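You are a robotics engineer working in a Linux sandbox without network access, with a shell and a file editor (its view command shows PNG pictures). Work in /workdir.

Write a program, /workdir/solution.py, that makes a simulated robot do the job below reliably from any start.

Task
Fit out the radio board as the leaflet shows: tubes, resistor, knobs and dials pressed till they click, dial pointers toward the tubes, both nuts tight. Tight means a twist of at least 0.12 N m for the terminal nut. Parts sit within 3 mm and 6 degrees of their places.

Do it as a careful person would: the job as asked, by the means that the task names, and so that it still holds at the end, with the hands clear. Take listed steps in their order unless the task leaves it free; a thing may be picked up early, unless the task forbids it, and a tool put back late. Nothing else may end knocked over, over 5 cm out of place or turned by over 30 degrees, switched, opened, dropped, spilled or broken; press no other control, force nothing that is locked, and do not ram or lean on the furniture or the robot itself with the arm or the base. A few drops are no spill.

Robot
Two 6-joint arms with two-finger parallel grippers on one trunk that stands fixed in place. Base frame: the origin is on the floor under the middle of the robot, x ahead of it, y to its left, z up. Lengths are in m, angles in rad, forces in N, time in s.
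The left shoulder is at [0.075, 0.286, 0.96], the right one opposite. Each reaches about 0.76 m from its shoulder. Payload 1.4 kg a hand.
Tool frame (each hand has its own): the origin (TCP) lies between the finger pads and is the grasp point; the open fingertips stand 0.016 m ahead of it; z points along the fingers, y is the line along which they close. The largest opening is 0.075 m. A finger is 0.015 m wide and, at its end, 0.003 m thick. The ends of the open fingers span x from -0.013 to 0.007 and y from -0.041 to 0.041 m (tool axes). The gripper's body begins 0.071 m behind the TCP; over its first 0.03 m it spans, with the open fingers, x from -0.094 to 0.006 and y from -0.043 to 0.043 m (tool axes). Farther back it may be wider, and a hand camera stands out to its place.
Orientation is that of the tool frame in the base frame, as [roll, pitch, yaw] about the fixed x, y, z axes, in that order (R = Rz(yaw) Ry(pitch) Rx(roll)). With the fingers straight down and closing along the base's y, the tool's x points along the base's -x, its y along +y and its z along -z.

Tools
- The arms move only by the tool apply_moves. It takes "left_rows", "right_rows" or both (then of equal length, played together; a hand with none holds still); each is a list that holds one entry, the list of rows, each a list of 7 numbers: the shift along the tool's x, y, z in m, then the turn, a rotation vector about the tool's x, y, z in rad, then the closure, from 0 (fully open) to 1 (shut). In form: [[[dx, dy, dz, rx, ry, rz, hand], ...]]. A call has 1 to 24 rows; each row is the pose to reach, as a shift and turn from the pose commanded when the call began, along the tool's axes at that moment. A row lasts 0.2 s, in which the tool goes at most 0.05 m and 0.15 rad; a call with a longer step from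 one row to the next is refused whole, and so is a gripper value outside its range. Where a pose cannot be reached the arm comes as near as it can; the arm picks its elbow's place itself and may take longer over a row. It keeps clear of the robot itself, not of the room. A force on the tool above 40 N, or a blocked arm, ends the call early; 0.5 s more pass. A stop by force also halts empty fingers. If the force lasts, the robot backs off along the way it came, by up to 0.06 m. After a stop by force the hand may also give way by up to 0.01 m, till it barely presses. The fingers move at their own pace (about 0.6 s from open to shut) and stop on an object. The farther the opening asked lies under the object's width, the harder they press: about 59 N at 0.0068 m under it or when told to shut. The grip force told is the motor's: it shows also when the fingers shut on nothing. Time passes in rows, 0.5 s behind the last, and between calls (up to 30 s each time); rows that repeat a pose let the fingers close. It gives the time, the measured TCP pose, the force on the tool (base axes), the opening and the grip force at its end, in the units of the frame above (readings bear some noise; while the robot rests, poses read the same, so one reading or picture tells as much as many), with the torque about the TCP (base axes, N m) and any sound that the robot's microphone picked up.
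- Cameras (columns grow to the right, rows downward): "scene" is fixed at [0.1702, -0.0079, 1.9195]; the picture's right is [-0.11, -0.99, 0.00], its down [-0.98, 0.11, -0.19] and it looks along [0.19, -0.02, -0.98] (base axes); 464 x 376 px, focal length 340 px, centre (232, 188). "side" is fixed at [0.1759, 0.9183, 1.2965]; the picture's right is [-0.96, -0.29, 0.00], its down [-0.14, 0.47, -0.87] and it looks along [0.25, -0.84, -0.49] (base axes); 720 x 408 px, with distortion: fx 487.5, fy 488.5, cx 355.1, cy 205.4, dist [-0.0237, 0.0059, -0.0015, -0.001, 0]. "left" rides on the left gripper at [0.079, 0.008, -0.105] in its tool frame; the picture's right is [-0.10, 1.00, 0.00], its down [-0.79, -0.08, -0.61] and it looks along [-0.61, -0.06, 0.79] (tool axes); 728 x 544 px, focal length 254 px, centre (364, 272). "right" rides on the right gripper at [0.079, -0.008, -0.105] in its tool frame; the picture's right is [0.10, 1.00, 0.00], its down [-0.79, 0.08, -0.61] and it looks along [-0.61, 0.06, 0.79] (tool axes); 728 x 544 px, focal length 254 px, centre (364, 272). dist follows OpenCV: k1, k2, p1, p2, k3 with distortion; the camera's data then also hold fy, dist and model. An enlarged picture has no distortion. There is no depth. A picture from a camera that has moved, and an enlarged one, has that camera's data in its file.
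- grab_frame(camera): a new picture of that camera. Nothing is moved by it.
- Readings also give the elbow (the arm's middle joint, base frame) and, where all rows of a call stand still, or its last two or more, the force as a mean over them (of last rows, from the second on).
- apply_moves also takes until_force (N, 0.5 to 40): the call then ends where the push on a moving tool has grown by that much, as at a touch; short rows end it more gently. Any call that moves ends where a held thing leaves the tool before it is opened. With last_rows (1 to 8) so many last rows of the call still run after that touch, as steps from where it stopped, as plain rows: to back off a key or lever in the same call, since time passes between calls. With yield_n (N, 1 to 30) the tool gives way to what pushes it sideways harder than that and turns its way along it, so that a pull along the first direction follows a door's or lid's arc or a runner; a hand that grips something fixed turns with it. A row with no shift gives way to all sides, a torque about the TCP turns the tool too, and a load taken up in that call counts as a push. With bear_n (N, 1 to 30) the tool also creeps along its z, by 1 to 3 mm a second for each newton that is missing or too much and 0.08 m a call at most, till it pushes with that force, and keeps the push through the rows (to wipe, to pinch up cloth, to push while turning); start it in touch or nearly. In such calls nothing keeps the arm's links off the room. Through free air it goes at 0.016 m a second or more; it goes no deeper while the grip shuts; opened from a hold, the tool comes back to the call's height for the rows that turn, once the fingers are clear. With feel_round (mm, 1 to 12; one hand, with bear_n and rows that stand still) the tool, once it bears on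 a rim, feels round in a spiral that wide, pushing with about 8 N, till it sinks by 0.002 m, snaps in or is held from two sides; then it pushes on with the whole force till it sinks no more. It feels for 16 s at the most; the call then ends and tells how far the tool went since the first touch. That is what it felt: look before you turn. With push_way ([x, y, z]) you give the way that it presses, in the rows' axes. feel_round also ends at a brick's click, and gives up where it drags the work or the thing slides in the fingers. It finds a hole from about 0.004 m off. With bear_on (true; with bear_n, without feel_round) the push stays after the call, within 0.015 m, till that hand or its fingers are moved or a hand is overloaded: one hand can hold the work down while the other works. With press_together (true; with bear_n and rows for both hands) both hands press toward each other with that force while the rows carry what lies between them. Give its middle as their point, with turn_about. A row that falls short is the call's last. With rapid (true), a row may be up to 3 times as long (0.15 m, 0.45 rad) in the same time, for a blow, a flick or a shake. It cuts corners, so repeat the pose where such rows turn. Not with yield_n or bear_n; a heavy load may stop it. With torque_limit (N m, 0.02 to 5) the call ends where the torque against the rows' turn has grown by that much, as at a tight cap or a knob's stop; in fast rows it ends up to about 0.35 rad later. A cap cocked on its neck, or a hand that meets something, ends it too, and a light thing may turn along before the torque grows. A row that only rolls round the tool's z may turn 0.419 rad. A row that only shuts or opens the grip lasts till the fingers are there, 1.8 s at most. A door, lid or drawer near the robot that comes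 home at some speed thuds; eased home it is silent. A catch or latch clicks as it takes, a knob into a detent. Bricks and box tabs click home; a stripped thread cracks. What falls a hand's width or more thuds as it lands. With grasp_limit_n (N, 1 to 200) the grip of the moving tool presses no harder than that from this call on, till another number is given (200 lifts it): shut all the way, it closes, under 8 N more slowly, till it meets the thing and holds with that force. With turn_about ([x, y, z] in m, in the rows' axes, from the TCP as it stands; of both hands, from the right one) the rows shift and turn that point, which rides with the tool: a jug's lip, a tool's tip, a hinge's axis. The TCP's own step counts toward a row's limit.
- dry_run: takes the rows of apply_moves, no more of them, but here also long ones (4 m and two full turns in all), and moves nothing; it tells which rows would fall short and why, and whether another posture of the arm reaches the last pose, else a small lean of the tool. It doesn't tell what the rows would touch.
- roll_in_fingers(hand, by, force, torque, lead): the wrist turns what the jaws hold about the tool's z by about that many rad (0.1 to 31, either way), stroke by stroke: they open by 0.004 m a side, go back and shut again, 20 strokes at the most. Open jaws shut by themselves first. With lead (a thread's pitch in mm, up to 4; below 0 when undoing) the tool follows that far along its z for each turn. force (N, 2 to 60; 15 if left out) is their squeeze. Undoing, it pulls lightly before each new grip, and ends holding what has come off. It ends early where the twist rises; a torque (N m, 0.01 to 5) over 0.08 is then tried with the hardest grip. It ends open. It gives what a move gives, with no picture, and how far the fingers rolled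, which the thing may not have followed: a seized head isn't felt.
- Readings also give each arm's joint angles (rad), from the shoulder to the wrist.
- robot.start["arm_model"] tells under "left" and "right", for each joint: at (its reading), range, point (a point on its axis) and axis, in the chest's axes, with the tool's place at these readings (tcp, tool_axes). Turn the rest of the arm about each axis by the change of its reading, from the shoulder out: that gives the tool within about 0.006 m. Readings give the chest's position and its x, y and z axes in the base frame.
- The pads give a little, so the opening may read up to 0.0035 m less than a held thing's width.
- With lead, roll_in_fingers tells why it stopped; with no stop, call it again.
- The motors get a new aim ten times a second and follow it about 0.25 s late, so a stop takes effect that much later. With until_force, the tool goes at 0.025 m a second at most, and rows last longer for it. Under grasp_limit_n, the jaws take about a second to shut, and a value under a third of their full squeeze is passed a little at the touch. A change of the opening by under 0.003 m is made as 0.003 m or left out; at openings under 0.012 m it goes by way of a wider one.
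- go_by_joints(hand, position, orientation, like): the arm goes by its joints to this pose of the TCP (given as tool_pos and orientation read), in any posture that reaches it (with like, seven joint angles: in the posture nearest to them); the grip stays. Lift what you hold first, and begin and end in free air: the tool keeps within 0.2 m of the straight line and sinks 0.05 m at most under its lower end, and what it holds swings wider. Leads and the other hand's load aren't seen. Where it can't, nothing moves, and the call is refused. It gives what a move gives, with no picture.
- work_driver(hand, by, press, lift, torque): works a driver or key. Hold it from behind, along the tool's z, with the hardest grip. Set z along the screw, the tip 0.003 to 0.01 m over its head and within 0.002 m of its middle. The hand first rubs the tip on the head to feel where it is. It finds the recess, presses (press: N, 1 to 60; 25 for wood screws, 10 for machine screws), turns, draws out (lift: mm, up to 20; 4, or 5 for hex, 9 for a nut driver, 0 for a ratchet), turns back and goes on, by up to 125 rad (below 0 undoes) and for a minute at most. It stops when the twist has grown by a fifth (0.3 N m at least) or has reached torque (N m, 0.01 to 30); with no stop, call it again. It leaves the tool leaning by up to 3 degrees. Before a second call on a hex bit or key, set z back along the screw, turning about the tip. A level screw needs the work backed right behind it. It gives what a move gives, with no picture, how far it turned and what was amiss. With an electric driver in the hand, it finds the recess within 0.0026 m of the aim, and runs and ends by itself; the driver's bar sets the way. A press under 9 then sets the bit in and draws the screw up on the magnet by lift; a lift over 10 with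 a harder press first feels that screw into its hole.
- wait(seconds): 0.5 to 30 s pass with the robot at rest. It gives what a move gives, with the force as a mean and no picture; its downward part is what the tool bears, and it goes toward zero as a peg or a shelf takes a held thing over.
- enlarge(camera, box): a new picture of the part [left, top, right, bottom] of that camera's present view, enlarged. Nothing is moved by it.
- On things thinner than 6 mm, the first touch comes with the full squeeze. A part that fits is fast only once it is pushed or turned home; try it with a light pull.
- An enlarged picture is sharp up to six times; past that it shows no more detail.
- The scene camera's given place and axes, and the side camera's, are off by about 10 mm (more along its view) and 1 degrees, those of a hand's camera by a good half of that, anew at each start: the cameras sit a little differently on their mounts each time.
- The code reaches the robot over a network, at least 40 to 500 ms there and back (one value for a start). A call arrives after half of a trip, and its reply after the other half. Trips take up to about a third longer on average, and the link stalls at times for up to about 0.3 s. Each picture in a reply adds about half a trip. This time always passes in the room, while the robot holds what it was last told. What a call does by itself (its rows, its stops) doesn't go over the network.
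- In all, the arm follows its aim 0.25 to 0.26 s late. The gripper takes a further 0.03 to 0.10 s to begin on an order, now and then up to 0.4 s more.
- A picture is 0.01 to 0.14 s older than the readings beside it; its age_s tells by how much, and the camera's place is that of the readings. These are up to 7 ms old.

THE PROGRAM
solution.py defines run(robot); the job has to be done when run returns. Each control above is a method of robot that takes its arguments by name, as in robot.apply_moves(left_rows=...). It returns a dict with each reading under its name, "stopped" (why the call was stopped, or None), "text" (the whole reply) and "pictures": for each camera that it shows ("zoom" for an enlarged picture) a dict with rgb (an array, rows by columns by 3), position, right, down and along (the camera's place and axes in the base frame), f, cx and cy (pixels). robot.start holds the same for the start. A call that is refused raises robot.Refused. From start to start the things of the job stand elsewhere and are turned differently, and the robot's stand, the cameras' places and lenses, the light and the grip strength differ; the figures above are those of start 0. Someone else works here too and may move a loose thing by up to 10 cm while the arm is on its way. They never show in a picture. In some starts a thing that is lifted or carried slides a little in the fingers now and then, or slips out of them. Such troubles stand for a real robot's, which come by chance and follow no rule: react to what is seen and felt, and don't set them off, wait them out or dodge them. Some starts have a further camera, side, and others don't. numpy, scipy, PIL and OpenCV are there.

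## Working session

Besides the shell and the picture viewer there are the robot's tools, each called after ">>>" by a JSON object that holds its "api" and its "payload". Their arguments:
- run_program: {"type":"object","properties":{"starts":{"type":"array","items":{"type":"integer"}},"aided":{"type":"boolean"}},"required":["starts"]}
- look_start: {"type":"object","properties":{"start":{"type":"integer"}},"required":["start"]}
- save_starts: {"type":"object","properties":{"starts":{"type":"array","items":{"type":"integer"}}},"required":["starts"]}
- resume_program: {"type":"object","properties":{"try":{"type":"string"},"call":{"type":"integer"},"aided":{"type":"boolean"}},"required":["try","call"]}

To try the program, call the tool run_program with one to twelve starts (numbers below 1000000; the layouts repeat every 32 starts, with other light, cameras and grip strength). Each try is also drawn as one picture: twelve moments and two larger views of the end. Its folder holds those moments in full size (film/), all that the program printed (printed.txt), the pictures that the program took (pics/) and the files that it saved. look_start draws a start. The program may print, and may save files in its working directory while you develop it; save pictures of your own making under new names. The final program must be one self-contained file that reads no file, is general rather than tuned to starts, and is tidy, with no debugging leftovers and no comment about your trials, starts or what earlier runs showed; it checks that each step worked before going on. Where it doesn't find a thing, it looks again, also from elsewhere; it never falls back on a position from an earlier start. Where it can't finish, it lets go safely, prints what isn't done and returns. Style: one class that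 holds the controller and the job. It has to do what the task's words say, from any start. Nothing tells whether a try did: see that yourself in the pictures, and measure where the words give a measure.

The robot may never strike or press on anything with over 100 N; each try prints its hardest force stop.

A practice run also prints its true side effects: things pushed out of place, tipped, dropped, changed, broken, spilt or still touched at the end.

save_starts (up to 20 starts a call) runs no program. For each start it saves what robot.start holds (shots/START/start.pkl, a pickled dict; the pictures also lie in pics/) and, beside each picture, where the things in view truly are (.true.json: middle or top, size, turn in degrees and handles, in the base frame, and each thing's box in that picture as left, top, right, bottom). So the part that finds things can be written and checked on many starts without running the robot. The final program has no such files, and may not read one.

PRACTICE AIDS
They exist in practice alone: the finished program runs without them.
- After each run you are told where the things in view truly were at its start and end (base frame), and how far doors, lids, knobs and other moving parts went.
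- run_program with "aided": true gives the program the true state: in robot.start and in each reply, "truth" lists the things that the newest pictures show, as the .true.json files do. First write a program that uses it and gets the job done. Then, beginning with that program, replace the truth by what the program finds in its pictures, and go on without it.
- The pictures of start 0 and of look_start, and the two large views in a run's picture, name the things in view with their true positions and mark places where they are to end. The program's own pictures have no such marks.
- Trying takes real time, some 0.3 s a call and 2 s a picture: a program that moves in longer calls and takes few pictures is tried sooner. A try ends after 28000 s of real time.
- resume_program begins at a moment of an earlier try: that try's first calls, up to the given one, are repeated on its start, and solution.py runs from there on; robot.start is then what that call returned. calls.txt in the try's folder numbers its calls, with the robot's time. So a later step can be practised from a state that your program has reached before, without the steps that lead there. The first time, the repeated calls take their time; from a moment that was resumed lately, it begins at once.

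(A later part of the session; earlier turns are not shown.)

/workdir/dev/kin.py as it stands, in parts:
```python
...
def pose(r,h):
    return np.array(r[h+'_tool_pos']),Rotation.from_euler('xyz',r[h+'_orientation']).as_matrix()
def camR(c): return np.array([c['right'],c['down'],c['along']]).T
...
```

```bash
cd /workdir/dev; head -6 ../runs/008_start0/printed.txt; python3 - <<'EOF'
from kin import *
L=pickle.load(open('../runs/007_start0/log.pkl','rb'))
for l in L:
    if l['kind']=='pic':
        h='left';p,R=pose(l['st'],h);c=l['c'];U,_,Vt=np.linalg.svd(camR(c));print(R.T@(c['position']-p)*1e3,np.degrees(Rotation.from_matrix(R.T@U@Vt).as_rotvec()))
L=pickle.load(open('../runs/005_start0/log.pkl','rb'))
for l in L:
    if l['kind']!='go' and l['h']=='left':
        h='left';p,R=pose(l['st'],h);c=l['c'];U,_,Vt=np.linalg.svd(camR(c));print(c['age_s'],R.T@(c['position']-p)*1e3,np.degrees(Rotation.from_matrix(R.T@U@Vt).as_rotvec()))
EOF
```

```text
hold [0.14 0.27 0.13 0.13 0.32 0.04] [-1.4  0.9 -2.4] [1.0, -1.1, -0.3]
hold [0.14 0.27 0.13 0.13 0.32 0.04] [-1.4  0.9 -2.4] [0.7, 0.7, -0.1]
hold [0.14 0.27 0.13 0.13 0.32 0.04] [-1.4  0.9 -2.4] [0.3, -0.5, 0.1]
wait [ 0.13  0.15  0.29 -0.03  0.3   0.04] [-1.4  0.9 -2.3] [0.4, 0.0, 0.0]
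wait [ 0.12  0.16  0.27 -0.02  0.3   0.02] [-1.4  0.8 -2.3] [0.6, 0.5, -0.4]
hold10 [ 0.12  0.16  0.26 -0.    0.3   0.02] [-1.4  0.8 -2.2] [-0.4, 0.2, 0.0]
[  79.5735    8.5771 -104.5844] [-28.4735 -31.3668  91.734 ]
[  79.5445    8.4815 -104.5787] [-28.4725 -31.368   91.7363]
[  79.5445    8.4815 -104.5787] [-28.4725 -31.368   91.7363]
[  79.5445    8.4815 -104.5787] [-28.4725 -31.368   91.7363]
0.14 [  79.3885    9.7227 -105.1347] [-28.4705 -31.4511  91.6021]
0.14 [  79.3885    9.7227 -105.1347] [-28.4733 -31.4481  91.5885]
0.134 [  79.4191    9.8179 -105.1354] [-28.4752 -31.4445  91.5854]
0.111 [  79.3239    9.8485 -105.1345] [-28.4756 -31.4443  91.5791]
0.111 [  79.3239    9.8485 -105.1345] [-28.475  -31.4414  91.5751]
0.128 [  79.3239    9.8485 -105.1345] [-28.478  -31.4414  91.5718]
0.135 [  79.3239    9.8485 -105.1345] [-28.4798 -31.4385  91.5649]
0.112 [  79.2592    9.9742 -105.1343] [-28.48   -31.4386  91.5597]
0.112 [  79.2592    9.9742 -105.1343] [-28.4806 -31.4335  91.5548]
```

```bash
cd /workdir; ls; ls dev runs; cat dev/kin.py; cat dev/exp.py; cat dev/mk.sh
```

```text
dev
mont.py
pics
runs
shots
solution.py
start0
tmp
truth.py
dev:
b1.py
b2.py
b3.py
b4.py
b5.py
b6.py
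e1.py
e2.py
e3.py
e4.py
e5.py
exp.py
kin.py
mk.sh
trk.py

runs:
002_start0
004_start0
005_start0
006_start0
006_start6
006_start7
007_start0
008_start0
009_start0
import numpy as np, cv2, pickle, time
from scipy.spatial.transform import Rotation
np.set_printoptions(precision=4,suppress=True,linewidth=170)
BASE={'left':np.array([0.06,0.3,0.96]),'right':np.array([0.06,-0.3,0.96])}
def rx(a): c,s=np.cos(a),np.sin(a); return np.array([[1,0,0],[0,c,-s],[0,s,c]])
def ry(a): c,s=np.cos(a),np.sin(a); return np.array([[c,0,s],[0,1,0],[-s,0,c]])
def rz(a): c,s=np.cos(a),np.sin(a); return np.array([[c,-s,0],[s,c,0],[0,0,1]])
def canon(h,q):
    s=-1 if h=='left' else 1
    return np.array([s*q[0],q[1],q[3],q[4],s*(q[5]-np.pi/2),s*q[6]])
def fk(h,a):
    R=rz(a[0]);p=BASE[h]+R@[.02,0,0]
    R=R@ry(a[1]);p=p+R@[0,0,.264]
    R=R@ry(a[2]);p=p+R@[-.06,0,.245]
    R=R@ry(a[3]);p=p+R@[0,0,.074]
    R=R@rx(a[4])@rz(a[5]);p=p+R@[.044,0,.1663]
    return p,R
L1=.264;L2=np.hypot(.06,.245);DEL=np.arctan2(.06,.245)
def ik(h,p,R):
    W=p-R@[.044,0,.1663]-BASE[h]
    a1=np.arctan2(W[1],W[0]);Q=rz(-a1)@R
    a5=-np.arcsin(Q[1,2]);pit=np.arctan2(Q[0,2],Q[2,2])%(2*np.pi)
    a6=np.arctan2(Q[1,0],Q[1,1])
    r=np.hypot(W[0],W[1])-.02-.074*np.sin(pit);z=W[2]-.074*np.cos(pit)
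    d=np.hypot(r,z);c=(d*d-L1*L1-L2*L2)/(2*L1*L2)
    if abs(c)>1: return None
    e=np.arccos(c);a2=np.arctan2(r,z)-np.arctan2(L2*np.sin(e),L1+L2*c);a3=e+DEL
    return np.array([a1,a2,a3,pit-a2-a3,a5,a6])
def tool(az,tilt=0.,roll=0.):
    return rz(az)@ry(np.pi-tilt)@rz(roll)
def pose(r,h):
    return np.array(r[h+'_tool_pos']),Rotation.from_euler('xyz',r[h+'_orientation']).as_matrix()
def camR(c): return np.array([c['right'],c['down'],c['along']]).T
def proj(c,P):
    X=(np.asarray(P)-c['position'])@camR(c)
    return X[...,:2]/X[...,2:]*c['f']+[c['cx'],c['cy']]
def jac(h,a,pt=None):
    P=[];A=[]
    P.append(BASE[h]);A.append([0,0,1.]);R=rz(a[0]);p=BASE[h]+R@[.02,0,0]
    P.append(p);A.append(R[:,1]);R=R@ry(a[1]);p=p+R@[0,0,.264]
    P.append(p);A.append(R[:,1]);R=R@ry(a[2]);p=p+R@[-.06,0,.245]
    P.append(p);A.append(R[:,1]);R=R@ry(a[3]);p=p+R@[0,0,.074]
    P.append(p);A.append(R[:,0]);R=R@rx(a[4]);P.append(p);A.append(R[:,2]);R=R@rz(a[5]);p=p+R@[.044,0,.1663]
    A=np.array(A);return np.vstack([np.cross(A,(p if pt is None else pt)-np.array(P)).T,A.T])
class X:
    def __init__(s,robot):
        s.r=robot;s.st=robot.start;s.log=[]
    def go(s,h,p,R):
        try:
            s.st=s.r.go_by_joints(hand=h,position=[float(v) for v in p],orientation=Rotation.from_matrix(R).as_euler('xyz').tolist())
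            s.log.append(dict(kind='go',h=h,p=np.array(p),R=R,st=s.rd()))
            return True
        except s.r.Refused as e:
            print('refused',h,p,e);return False
    def rd(s): return {k:v for k,v in s.st.items() if k not in('pictures','text')}
    def frame(s,h,tag=''):
        c=s.r.grab_frame(camera=h)['pictures'][h]
        s.log.append(dict(kind='pic',h=h,tag=tag,c=c,st=s.rd()));return c
    def zoom(s,h,c,P,k=6,tag=''):
        u,v=proj(c,P);H,W=c['rgb'].shape[:2];w,hh=W/k,H/k
        l=float(np.clip(u-w/2,0,W-w));t=float(np.clip(v-hh/2,0,H-hh))
        z=s.r.enlarge(camera=h,box=[l,t,l+w,t+hh])['pictures']['zoom']
        s.log.append(dict(kind='zoom',h=h,tag=tag,c=z,st=s.rd()));return z
    def save(s): pickle.dump(s.log,open('log.pkl','wb'))
    def rows(s,h,qs,grip=0.,**kw):
        p0,R0=fk(h,s.cmd);rows=[]
        for q in qs:
            p,R=fk(h,q);rows.append([*(R0.T@(p-p0)).tolist(),*Rotation.from_matrix(R0.T@R).as_rotvec().tolist(),grip])
        s.st=s.r.apply_moves(**{h+'_rows':[rows]},**kw);s.cmd=np.array(qs[-1])
        s.log.append(dict(kind='rows',h=h,cmd=s.cmd,st=s.rd()))
        return ik(h,*pose(s.st,h))
#!/bin/bash
cd /workdir/dev; cat "$@" > ../solution.py
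```

```bash
cd /workdir; cat dev/trk.py; cat dev/b5.py; cat mont.py truth.py
```

```text
from kin import *
from scipy.optimize import least_squares
def rotv(v): return cv2.Rodrigues(np.asarray(v,float))[0]
def circ(c,r,n,sign):
    a=(np.arange(n)+.5)*2*np.pi/n
    N=np.stack([np.cos(a),np.sin(a),0*a],1)
    return np.asarray(c)+r*N, N*sign      # N points toward the brighter side
def seg(a,b,n,sign=1):
    a,b=np.array(a,float),np.array(b,float);t=(np.arange(n)+.5)/n
    d=(b-a)/np.linalg.norm(b-a)
    return a+t[:,None]*(b-a),np.tile(np.cross([0,0,1],d)*sign,(n,1))
PAR=dict(sy=66.,sx=70.,sz=44.,sri=15.5,sro=19.3,cx=105.,cy=0.,cz=28.,cri=14.3,cro=18.7,hx=8.,hr=2.4,top=20.,dx=50.,dy=-61.,kx=113.,ky=-69.,wz=23.,wr=8.5,t0=26.,t1=34.,tw=4.,kr0=26.5,kr1=30.,ka=15.,kw=.4)
def model(p):
    p={k:v/1e3 for k,v in p.items()};M=[];tag=[]
    def add(x,t): M.append(x);tag.extend([t]*len(x[0]))
    for i in range(-2,3):
        c=[i*p['sx'],p['sy'],p['sz']]
        add(circ(c,p['sri'],20,1),0);add(circ(c,p['sro'],20,-1),1)
    for i in(-1,0,1):
        c=np.array([i*p['cx'],p['cy'],p['cz']])
        add(circ(c,p['cri'],24,-1),2);add(circ(c,p['cro'],24,1),3)
        for s in(-1,1): add(circ(c+[s*p['hx'],0,0],p['hr'],6,1),4)
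    for s in(-1,1):
        add(circ([s*p['dx'],p['dy'],p['wz']],p['wr'],12,-1),5);add(circ([s*p['kx'],p['ky'],p['wz']],p['wr'],12,-1),5)
        c=np.array([s*p['dx'],p['dy'],p['top']])
        A,B,C=c+[0,p['t0'],0],c+[p['tw'],p['t1'],0],c+[-p['tw'],p['t1'],0]
        for a,b in((A,B),(B,C),(C,A)): add(seg(a+(b-a)*.15,b+(a-b)*.15,3),6)
        for k in(-5,-4,-3,-2,-1,1,2,3,4,5):
            a=np.radians(k*p['ka']*1e3);e=np.array([np.sin(a),np.cos(a),0]);n=np.array([e[1],-e[0],0])
            m=c+e*(p['kr0']+p['kr1'])/2
            add((np.array([m+n*p['kw'],m-n*p['kw']]),np.array([-n,n])),7)
    return np.vstack([m[0] for m in M]),np.vstack([m[1] for m in M]),np.array(tag)
def prj(K,R,t,P):
    X=P@R.T+t
    return X[:,:2]/np.maximum(X[:,2:],1e-3)*K[0]+K[1:]
def normals(K,R,t,P,N):
    uv=prj(K,R,t,P);T=np.cross([0,0,1],N)
    d=prj(K,R,t,P+T*1e-4)-uv;n=np.stack([d[:,1],-d[:,0]],1);n/=np.linalg.norm(n,axis=1,keepdims=True)+1e-12
    s=np.sign(((prj(K,R,t,P+N*1e-4)-uv)*n).sum(1))
    return uv,n*s[:,None]
def grey(rgb): return cv2.GaussianBlur(np.sqrt(rgb.astype(np.float32).mean(2)/255+.01),(0,0),.6)
def samp(im,uv): return cv2.remap(im,(uv[...,0]-.5).astype(np.float32),(uv[...,1]-.5).astype(np.float32),cv2.INTER_LINEAR,borderMode=cv2.BORDER_REPLICATE)
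def search(g,uv,n,reach):
    o=np.arange(-reach-1.5,reach+1.51,.5)
    pr=samp(g,uv[:,None]+o[None,:,None]*n[:,None])
    d=pr[:,2:]-pr[:,:-2];o=o[1:-1]
    pk=(d[:,1:-1]>=d[:,:-2])&(d[:,1:-1]>d[:,2:])
    sc=np.where(pk,np.minimum(d[:,1:-1],.08)*np.exp(-.5*(o[1:-1]/reach)**2),-1)
    k=sc.argmax(1)+1;i=np.arange(len(k));a,b,c=d[i,k-1],d[i,k],d[i,k+1]
    off=o[k]+.5*np.clip(.5*(a-c)/(a-2*b+c-1e-9),-1,1)
    return off,np.where(sc.max(1)>0,b,0)
def gripmask(c,h,base):
    return None
def visible(K,R,t,P,shape,Kb):
    uv=prj(K,R,t,P);ub=prj(Kb,R,t,P)
    ok=(uv[:,0]>3)&(uv[:,1]>3)&(uv[:,0]<shape[1]-3)&(uv[:,1]<shape[0]-3)&((P@R.T+t)[:,2]>.02)
    return ok&(ub[:,1]<380)&~((ub[:,1]>235+0*ub[:,0])&(abs(abs(ub[:,0]-368)-75-(ub[:,1]-235)*.35)<18+(ub[:,1]-235)*.5))
def icp(g,K,R,t,M,ok,reaches):
    P,N=M[0][ok],M[1][ok]
    for reach in reaches:
        uv,n=normals(K,R,t,P,N);off,s=search(g,uv,n,reach)
        X=P@R.T+t;iz=1/X[:,2]
        a=K[0]*iz[:,None]*np.c_[n,-(n*X[:,:2]).sum(1)*iz]
        J=np.c_[np.cross(X,a),a];w0=np.clip(s/.04,0,1)**2;x=np.zeros(6)
        for _ in range(5):
            r=off-J@x;w=w0/(1+(r/(.25*reach))**2)**2
            x=np.linalg.solve(J.T@(J*w[:,None])+np.diag([10,10,10,1e3,1e3,1e3]),J.T@(w*off))
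        D=rotv(x[:3]);R=D@R;t=D@t+x[3:]
    r=off-J@x
    return R,t,(w0*np.exp(-.5*(r/.5)**2)).sum()/len(P),uv+n*off[:,None],n,w0*(abs(r)<1)
def coarse(rgb,K,R,t,M,Kb,span=50):
    g=grey(rgb);gx=cv2.Sobel(g,cv2.CV_32F,1,0)/8;gy=cv2.Sobel(g,cv2.CV_32F,0,1)/8
    mag=np.hypot(gx,gy);f=np.minimum(mag,.04)/(mag+1e-6)/.04
    D=[]
    for k in range(8):
        a=k*np.pi/4;c=(gx*np.cos(a)+gy*np.sin(a))/(mag+1e-6)
        D.append(cv2.GaussianBlur(cv2.dilate((f*mag*np.clip(c,0,1)**4).astype(np.float32),np.ones((3,3))),(0,0),1))
    D=np.array(D);D-=D.mean(0)*.7
    ok=visible(K,R,t,M[0],rgb.shape,Kb)&(M[2]<6)&(M[2]!=4);P,N=M[0][ok],M[1][ok];H=[]
    if len(P)<20: return None
    a=np.radians(np.arange(-9,9.1,.5))
    for roll in np.radians(np.arange(-8,8.1,2)):
        R1=rz(roll)@R;t1=rz(roll)@t;uv,n=normals(K,R1,t1,P,N);k=np.round(np.arctan2(n[:,1],n[:,0])/(np.pi/4)).astype(int)%8
        X=P@R1.T+t1
        for ax in a:
            Y=np.einsum('kij,nj->kni',np.array([ry(b) for b in a])@rx(ax),X);u=(Y[...,:2]/Y[...,2:]*K[0]+K[1:]).astype(int)
            s=D[k,u[...,1].clip(0,g.shape[0]-1),u[...,0].clip(0,g.shape[1]-1)].mean(1)
            j=s.argmax();Q=ry(a[j])@rx(ax);H.append((s[j],Q@R1,Q@t1))
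    H.sort(key=lambda h:-h[0]);best=None
    for s,R1,t1 in H[:12]:
        o=icp(g,K,R1,t1,M,visible(K,R1,t1,M[0],rgb.shape,Kb)&(M[2]<6)&(M[2]!=4),(8,6,5,4,3,3,2,2))
        if best is None or o[2]>best[2]: best=o
    return best[:3]
def draw(rgb,K,R,t,M,s=1):
    im=cv2.resize(rgb,None,fx=s,fy=s,interpolation=cv2.INTER_CUBIC)
    for u in prj(K,R,t,M[0])*s: cv2.circle(im,tuple(((u-.5)*8).astype(int).clip(-1e5,1e5).astype(int).tolist()),6,(0,255,0),-1,cv2.LINE_AA,3)
    return im
from trk import *
V=pickle.load(open('/tmp/V2.pkl','rb'))
def chain(h,a):
    P=[];A=[]
    P.append(BASE[h]);A.append([0,0,1.]);R=rz(a[0]);p=BASE[h]+R@[.02,0,0]
    P.append(p);A.append(R[:,1]);R=R@ry(a[1]);p=p+R@[0,0,.264]
    P.append(p);A.append(R[:,1]);R=R@ry(a[2]);p=p+R@[-.06,0,.245]
    P.append(p);A.append(R[:,1]);R=R@ry(a[3]);p=p+R@[0,0,.074]
    P.append(p);A.append(R[:,0]);R=R@rx(a[4]);P.append(p);A.append(R[:,2]);R=R@rz(a[5]);p=p+R@[.044,0,.1663]
    return np.array(P),np.array(A),p,R
def torq(h,a):
    P,A,p,R=chain(h,a);ms=[(1.47,(P[1]+P[2])/2,1),(.98,(P[2]+P[3])/2,2),(.47,(P[3]+P[4])/2,3),(.4,P[4]+R[:,2]*.03,4),(.7,p+R@[-.035,0,-.08],5)]
    return np.array([sum(np.cross(c-P[j],[0,0,-9.81*m])@A[j] for m,c,k in ms if k>=j) for j in range(6)])
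for start in(0,6,7):
  for h in('left','right'):
    W=[v for v in V if v['start']==start and v['h']==h];D=[];prev=None
    for v in W:
        p,R=pose(v['st'],h);a=ik(h,p,R);c=v['c'];U,_,Vt=np.linalg.svd(camR(c));Rn=U@Vt
        D.append((a,R.T@(c['position']-p),R.T@Rn,v['R'],v['t'],torq(h,a),np.sign(a-prev) if prev is not None else 0*a));prev=a
    D=D[1:]
    def res(x,use):
        o=[]
        for a,pm,Rm,Rv,tv,tq,sg in D:
            b=a+x[:6]+use[0]*x[16:22]*tq+use[1]*x[22:28]*sg+use[2]*x[28:34]*(a-[0,.4,1.6,.8,0,0])
            p,R=fk(h,b);Q=rotv(x[34:37]*use[3]);p=BASE[h]+Q@(p-BASE[h])+x[37:40]*use[3];R=Q@R;pc=p+R@(pm+x[6:9]);Rc=R@rotv(x[9:12])@Rm
            Rb=rz(x[15])@W[0]['Rb'];Ro=Rb@Rv.T;po=W[0]['B']+x[12:15]-Ro@tv
            tcp=Rm.T@-pm
            o.append(np.r_[(po+Ro@tcp-pc-Rc@tcp)*1e3,np.degrees(Rotation.from_matrix(Ro@Rc.T).as_rotvec())*3])
        return np.r_[np.ravel(o),x[:6]/.05,x[6:9]/.008,x[9:12]/.02,x[12:15]/[.0004,.0004,.003],x[15]/.005,x[16:22]/[.01,.01,.01,.03,.03,.03],x[22:28]/.01,x[28:34]/.02,x[34:37]/.03,x[37:40]/.005]
    for use in((0,0,0,1),(1,0,0,1),(1,1,0,1),(1,1,1,1)):
        s=least_squares(res,np.zeros(40),args=(use,));r=s.fun[:len(D)*6].reshape(-1,6);x=s.x
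        print(start,h,use,(r.std(0)/[1,1,1,3,3,3]).round(2))
        if use==(1,1,0,1): print('   off',np.degrees(x[:6]).round(2),'cam',(x[6:9]*1e3).round(1),np.degrees(x[9:12]).round(2),'B',(x[12:15]*1e3).round(1),'\n   k',np.degrees(x[16:22]).round(2),'bl',np.degrees(x[22:28]).round(2),'base',np.degrees(x[34:37]).round(2),(x[37:40]*1e3).round(1))
import sys
from PIL import Image, ImageDraw
def mont(files, out, cols=2, scale=1.0, label=False):
    ims=[Image.open(f).convert('RGB') if isinstance(f,str) else Image.fromarray(f) for f in files]
    ims=[i.resize((int(i.width*scale),int(i.height*scale)),Image.LANCZOS) for i in ims]
    w=max(i.width for i in ims);h=max(i.height for i in ims)
    rows=(len(ims)+cols-1)//cols
    M=Image.new('RGB',(w*cols,h*rows))
    for k,i in enumerate(ims):
        if label and isinstance(files[k],str): ImageDraw.Draw(i).text((2,2),files[k].split('/')[-1],fill=(0,255,0))
        M.paste(i,((k%cols)*w,(k//cols)*h))
    M.save(out)
if __name__=='__main__':
    mont(sys.argv[4:],sys.argv[1],int(sys.argv[2]),float(sys.argv[3]),True)
import json,glob
def things(i):
    T=[]
    for f in glob.glob(f'/workdir/shots/{i}/pics/*.true.json'):
        for t in json.load(open(f))['things']:
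            if not any(u['name']==t['name'] and u['centre']==t['centre'] for u in T): T.append(t)
    return T
```

View /workdir/start0/pics/000_scene.png

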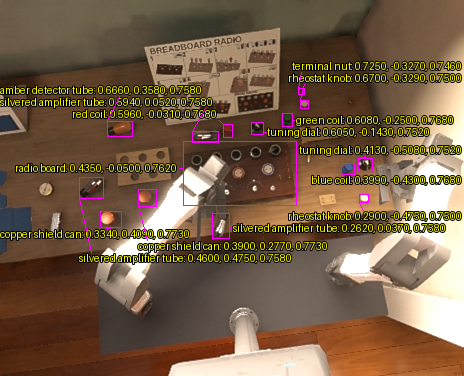

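```bash
cd /workdir; ls runs/005_start0/pics | head -80; cat dev/e2.py; ls shots/0 shots/0/pics; python -c "
import json;d=json.load(open('shots/0/pics/000_scene.true.json'));print(d.keys());[print(t) for t in d['things']]"
```

```text
000_left.json
000_left.png
000_right.json
000_right.png
000_scene.json
000_scene.png
000_side.json
000_side.png
003_scene.json
003_scene.png
004_zoom.json
004_zoom.png
005_zoom.json
005_zoom.png
006_zoom.json
006_zoom.png
008_left.json
008_left.png
009_zoom.json
009_zoom.png
010_zoom.json
010_zoom.png
012_zoom.json
012_zoom.png
013_zoom.json
013_zoom.png
014_zoom.json
014_zoom.png
015_zoom.json
015_zoom.png
016_zoom.json
016_zoom.png
017_zoom.json
017_zoom.png
021_right.json
021_right.png
022_zoom.json
022_zoom.png
023_zoom.json
023_zoom.png
024_zoom.json
024_zoom.png
025_zoom.json
025_zoom.png
026_zoom.json
026_zoom.png
028_zoom.json
028_zoom.png
029_zoom.json
029_zoom.png
031_right.json
031_right.png
032_zoom.json
032_zoom.png
033_zoom.json
033_zoom.png
034_zoom.json
034_zoom.png
036_zoom.json
036_zoom.png
037_scene.json
037_scene.png
038_zoom.json
038_zoom.png
def run(robot):
    x=X(robot)
    B=np.array([t['centre'] for t in robot.start['truth'] if t['name']=='radio board'][0]) if 'truth' in robot.start else None
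    print(B)
    rng=np.random.default_rng(1)
    x.go('right',[.25,-.45,.97],tool(-.6))
    x.go('left',[.25,.45,.97],tool(.6))
    c=x.frame('scene')
    x.zoom('scene',c,B,3)
    for h in('left','right'):
        n=0
        while n<22:
            p=B+[rng.uniform(-.15,.05),rng.uniform(-.2,.2),0];p[2]=rng.uniform(.86,.95)
            az=np.arctan2(*(p-BASE[h])[1::-1])
            R=tool(az+rng.uniform(-1.2,1.2),rng.uniform(0,.8),0)
            R=R@rz(rng.uniform(-1.6,1.6))
            a=ik(h,p,R)
            if a is None or abs(a[3])>1.5 or abs(a[5])>2 or a[2]<.5 or a[2]>3: continue
            cam=p+R@[.079,0,-.105];al=R@[-.61,0,.79]
            if cam[2]<.88 or (B-cam)@al/np.linalg.norm(B-cam)<.85: continue
            d=(B-cam)@R
            if d[0]/d[2]<-.7: continue
            if not x.go(h,p,R): continue
            n+=1
            c=x.frame(h)
            if n%2: x.zoom(h,c,B,2)
        x.go(h,[.25,.45*np.sign(BASE[h][1]),.97],tool(.6*np.sign(BASE[h][1])))
    x.save()
shots/0:
pics
start.pkl

shots/0/pics:
000_left.json
000_left.png
000_left.true.json
000_right.json
000_right.png
000_right.true.json
000_scene.json
000_scene.png
000_scene.true.json
000_side.json
000_side.png
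000_side.true.json
dict_keys(['time_s', 'things'])
{'name': 'radio board', 'centre': [0.435, -0.05, 0.762], 'size': [0.38, 0.2, 0.044], 'yaw': -90.0, 'tilt': 0, 'foot_top_z': [0.74, 0.784], 'box': [183, 141, 296, 205]}
{'name': 'green coil', 'centre': [0.608, -0.25, 0.768], 'size': [0.03, 0.03, 0.056], 'yaw': -116.0, 'tilt': 0, 'foot_top_z': [0.74, 0.796], 'box': [282, 113, 292, 126]}
{'name': 'red coil', 'centre': [0.596, -0.031, 0.768], 'size': [0.03, 0.03, 0.056], 'yaw': 5.0, 'tilt': 0, 'foot_top_z': [0.74, 0.796], 'box': [223, 124, 232, 137]}
{'name': 'blue coil', 'centre': [0.399, -0.43, 0.768], 'size': [0.03, 0.03, 0.056], 'yaw': -20.0, 'tilt': 0, 'foot_top_z': [0.74, 0.796], 'box': [341, 163, 354, 174]}
{'name': 'copper shield can', 'centre': [0.334, 0.409, 0.773], 'size': [0.049, 0.049, 0.066], 'yaw': -88.0, 'tilt': 0, 'foot_top_z': [0.74, 0.806], 'box': [100, 211, 121, 227]}
{'name': 'copper shield can', 'centre': [0.39, 0.277, 0.773], 'size': [0.049, 0.049, 0.066], 'yaw': -152.0, 'tilt': 0, 'foot_top_z': [0.74, 0.806], 'box': [138, 189, 156, 206]}
{'name': 'silvered amplifier tube', 'centre': [0.594, 0.052, 0.758], 'size': [0.038, 0.038, 0.09], 'yaw': -160.0, 'tilt': 86, 'foot_top_z': [0.732, 0.784], 'box': [192, 131, 218, 142]}
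{'name': 'silvered amplifier tube', 'centre': [0.3, 0.214, 0.758], 'size': [0.038, 0.038, 0.09], 'yaw': -92.0, 'tilt': 86, 'foot_top_z': [0.732, 0.784]}
{'name': 'silvered amplifier tube', 'centre': [0.46, 0.475, 0.758], 'size': [0.038, 0.038, 0.09], 'yaw': 54.0, 'tilt': 86, 'foot_top_z': [0.732, 0.784], 'box': [79, 177, 103, 198]}
{'name': 'amber detector tube', 'centre': [0.666, 0.358, 0.758], 'size': [0.038, 0.038, 0.09], 'yaw': 30.0, 'tilt': 86, 'foot_top_z': [0.732, 0.784], 'box': [107, 121, 132, 136]}
{'name': 'silvered amplifier tube', 'centre': [0.262, 0.037, 0.758], 'size': [0.038, 0.038, 0.09], 'yaw': -97.0, 'tilt': 86, 'foot_top_z': [0.732, 0.784], 'box': [212, 213, 229, 238]}
{'name': 'tuning dial', 'centre': [0.605, -0.143, 0.752], 'size': [0.048, 0.048, 0.024], 'yaw': 125.0, 'tilt': 0, 'foot_top_z': [0.74, 0.764], 'box': [251, 122, 263, 134]}
{'name': 'tuning dial', 'centre': [0.413, -0.508, 0.752], 'size': [0.048, 0.048, 0.024], 'yaw': 104.0, 'tilt': 0, 'foot_top_z': [0.74, 0.764], 'box': [358, 158, 372, 171]}
{'name': 'rheostat knob', 'centre': [0.67, -0.329, 0.75], 'size': [0.025, 0.025, 0.02], 'yaw': -115.0, 'tilt': 0, 'foot_top_z': [0.74, 0.759], 'box': [300, 100, 308, 108]}
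{'name': 'rheostat knob', 'centre': [0.29, -0.475, 0.75], 'size': [0.025, 0.025, 0.02], 'yaw': -32.0, 'tilt': 0, 'foot_top_z': [0.74, 0.759], 'box': [359, 194, 368, 202]}
{'name': 'terminal nut', 'centre': [0.725, -0.327, 0.746], 'size': [0.023, 0.023, 0.013], 'yaw': -146.0, 'tilt': 0, 'foot_top_z': [0.74, 0.753], 'box': [298, 88, 304, 94]}
```

View /workdir/start0/pics/000_side.png

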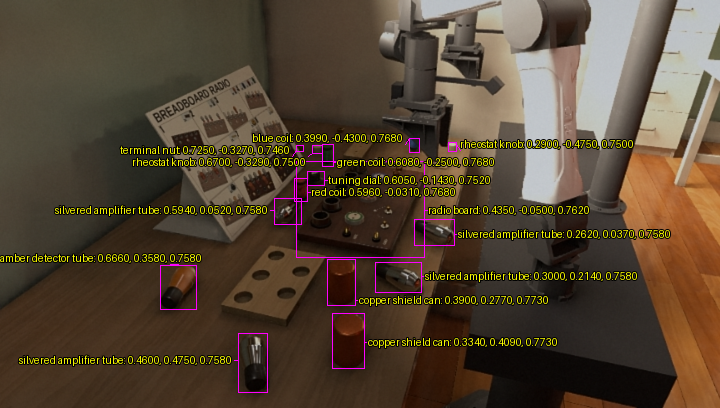

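```bash
cd /workdir; P=runs/005_start0/pics; python mont.py tmp/m1.png 3 0.75 $P/008_left.png $P/009_zoom.png $P/010_zoom.png $P/012_zoom.png $P/013_zoom.png $P/014_zoom.png $P/015_zoom.png $P/016_zoom.png $P/017_zoom.png; python mont.py tmp/m2.png 3 0.75 $P/021_right.png $P/022_zoom.png $P/023_zoom.png $P/024_zoom.png $P/025_zoom.png $P/026_zoom.png $P/028_zoom.png $P/029_zoom.png $P/032_zoom.png $P/033_zoom.png $P/034_zoom.png $P/036_zoom.png
```

```text
(no output)
```

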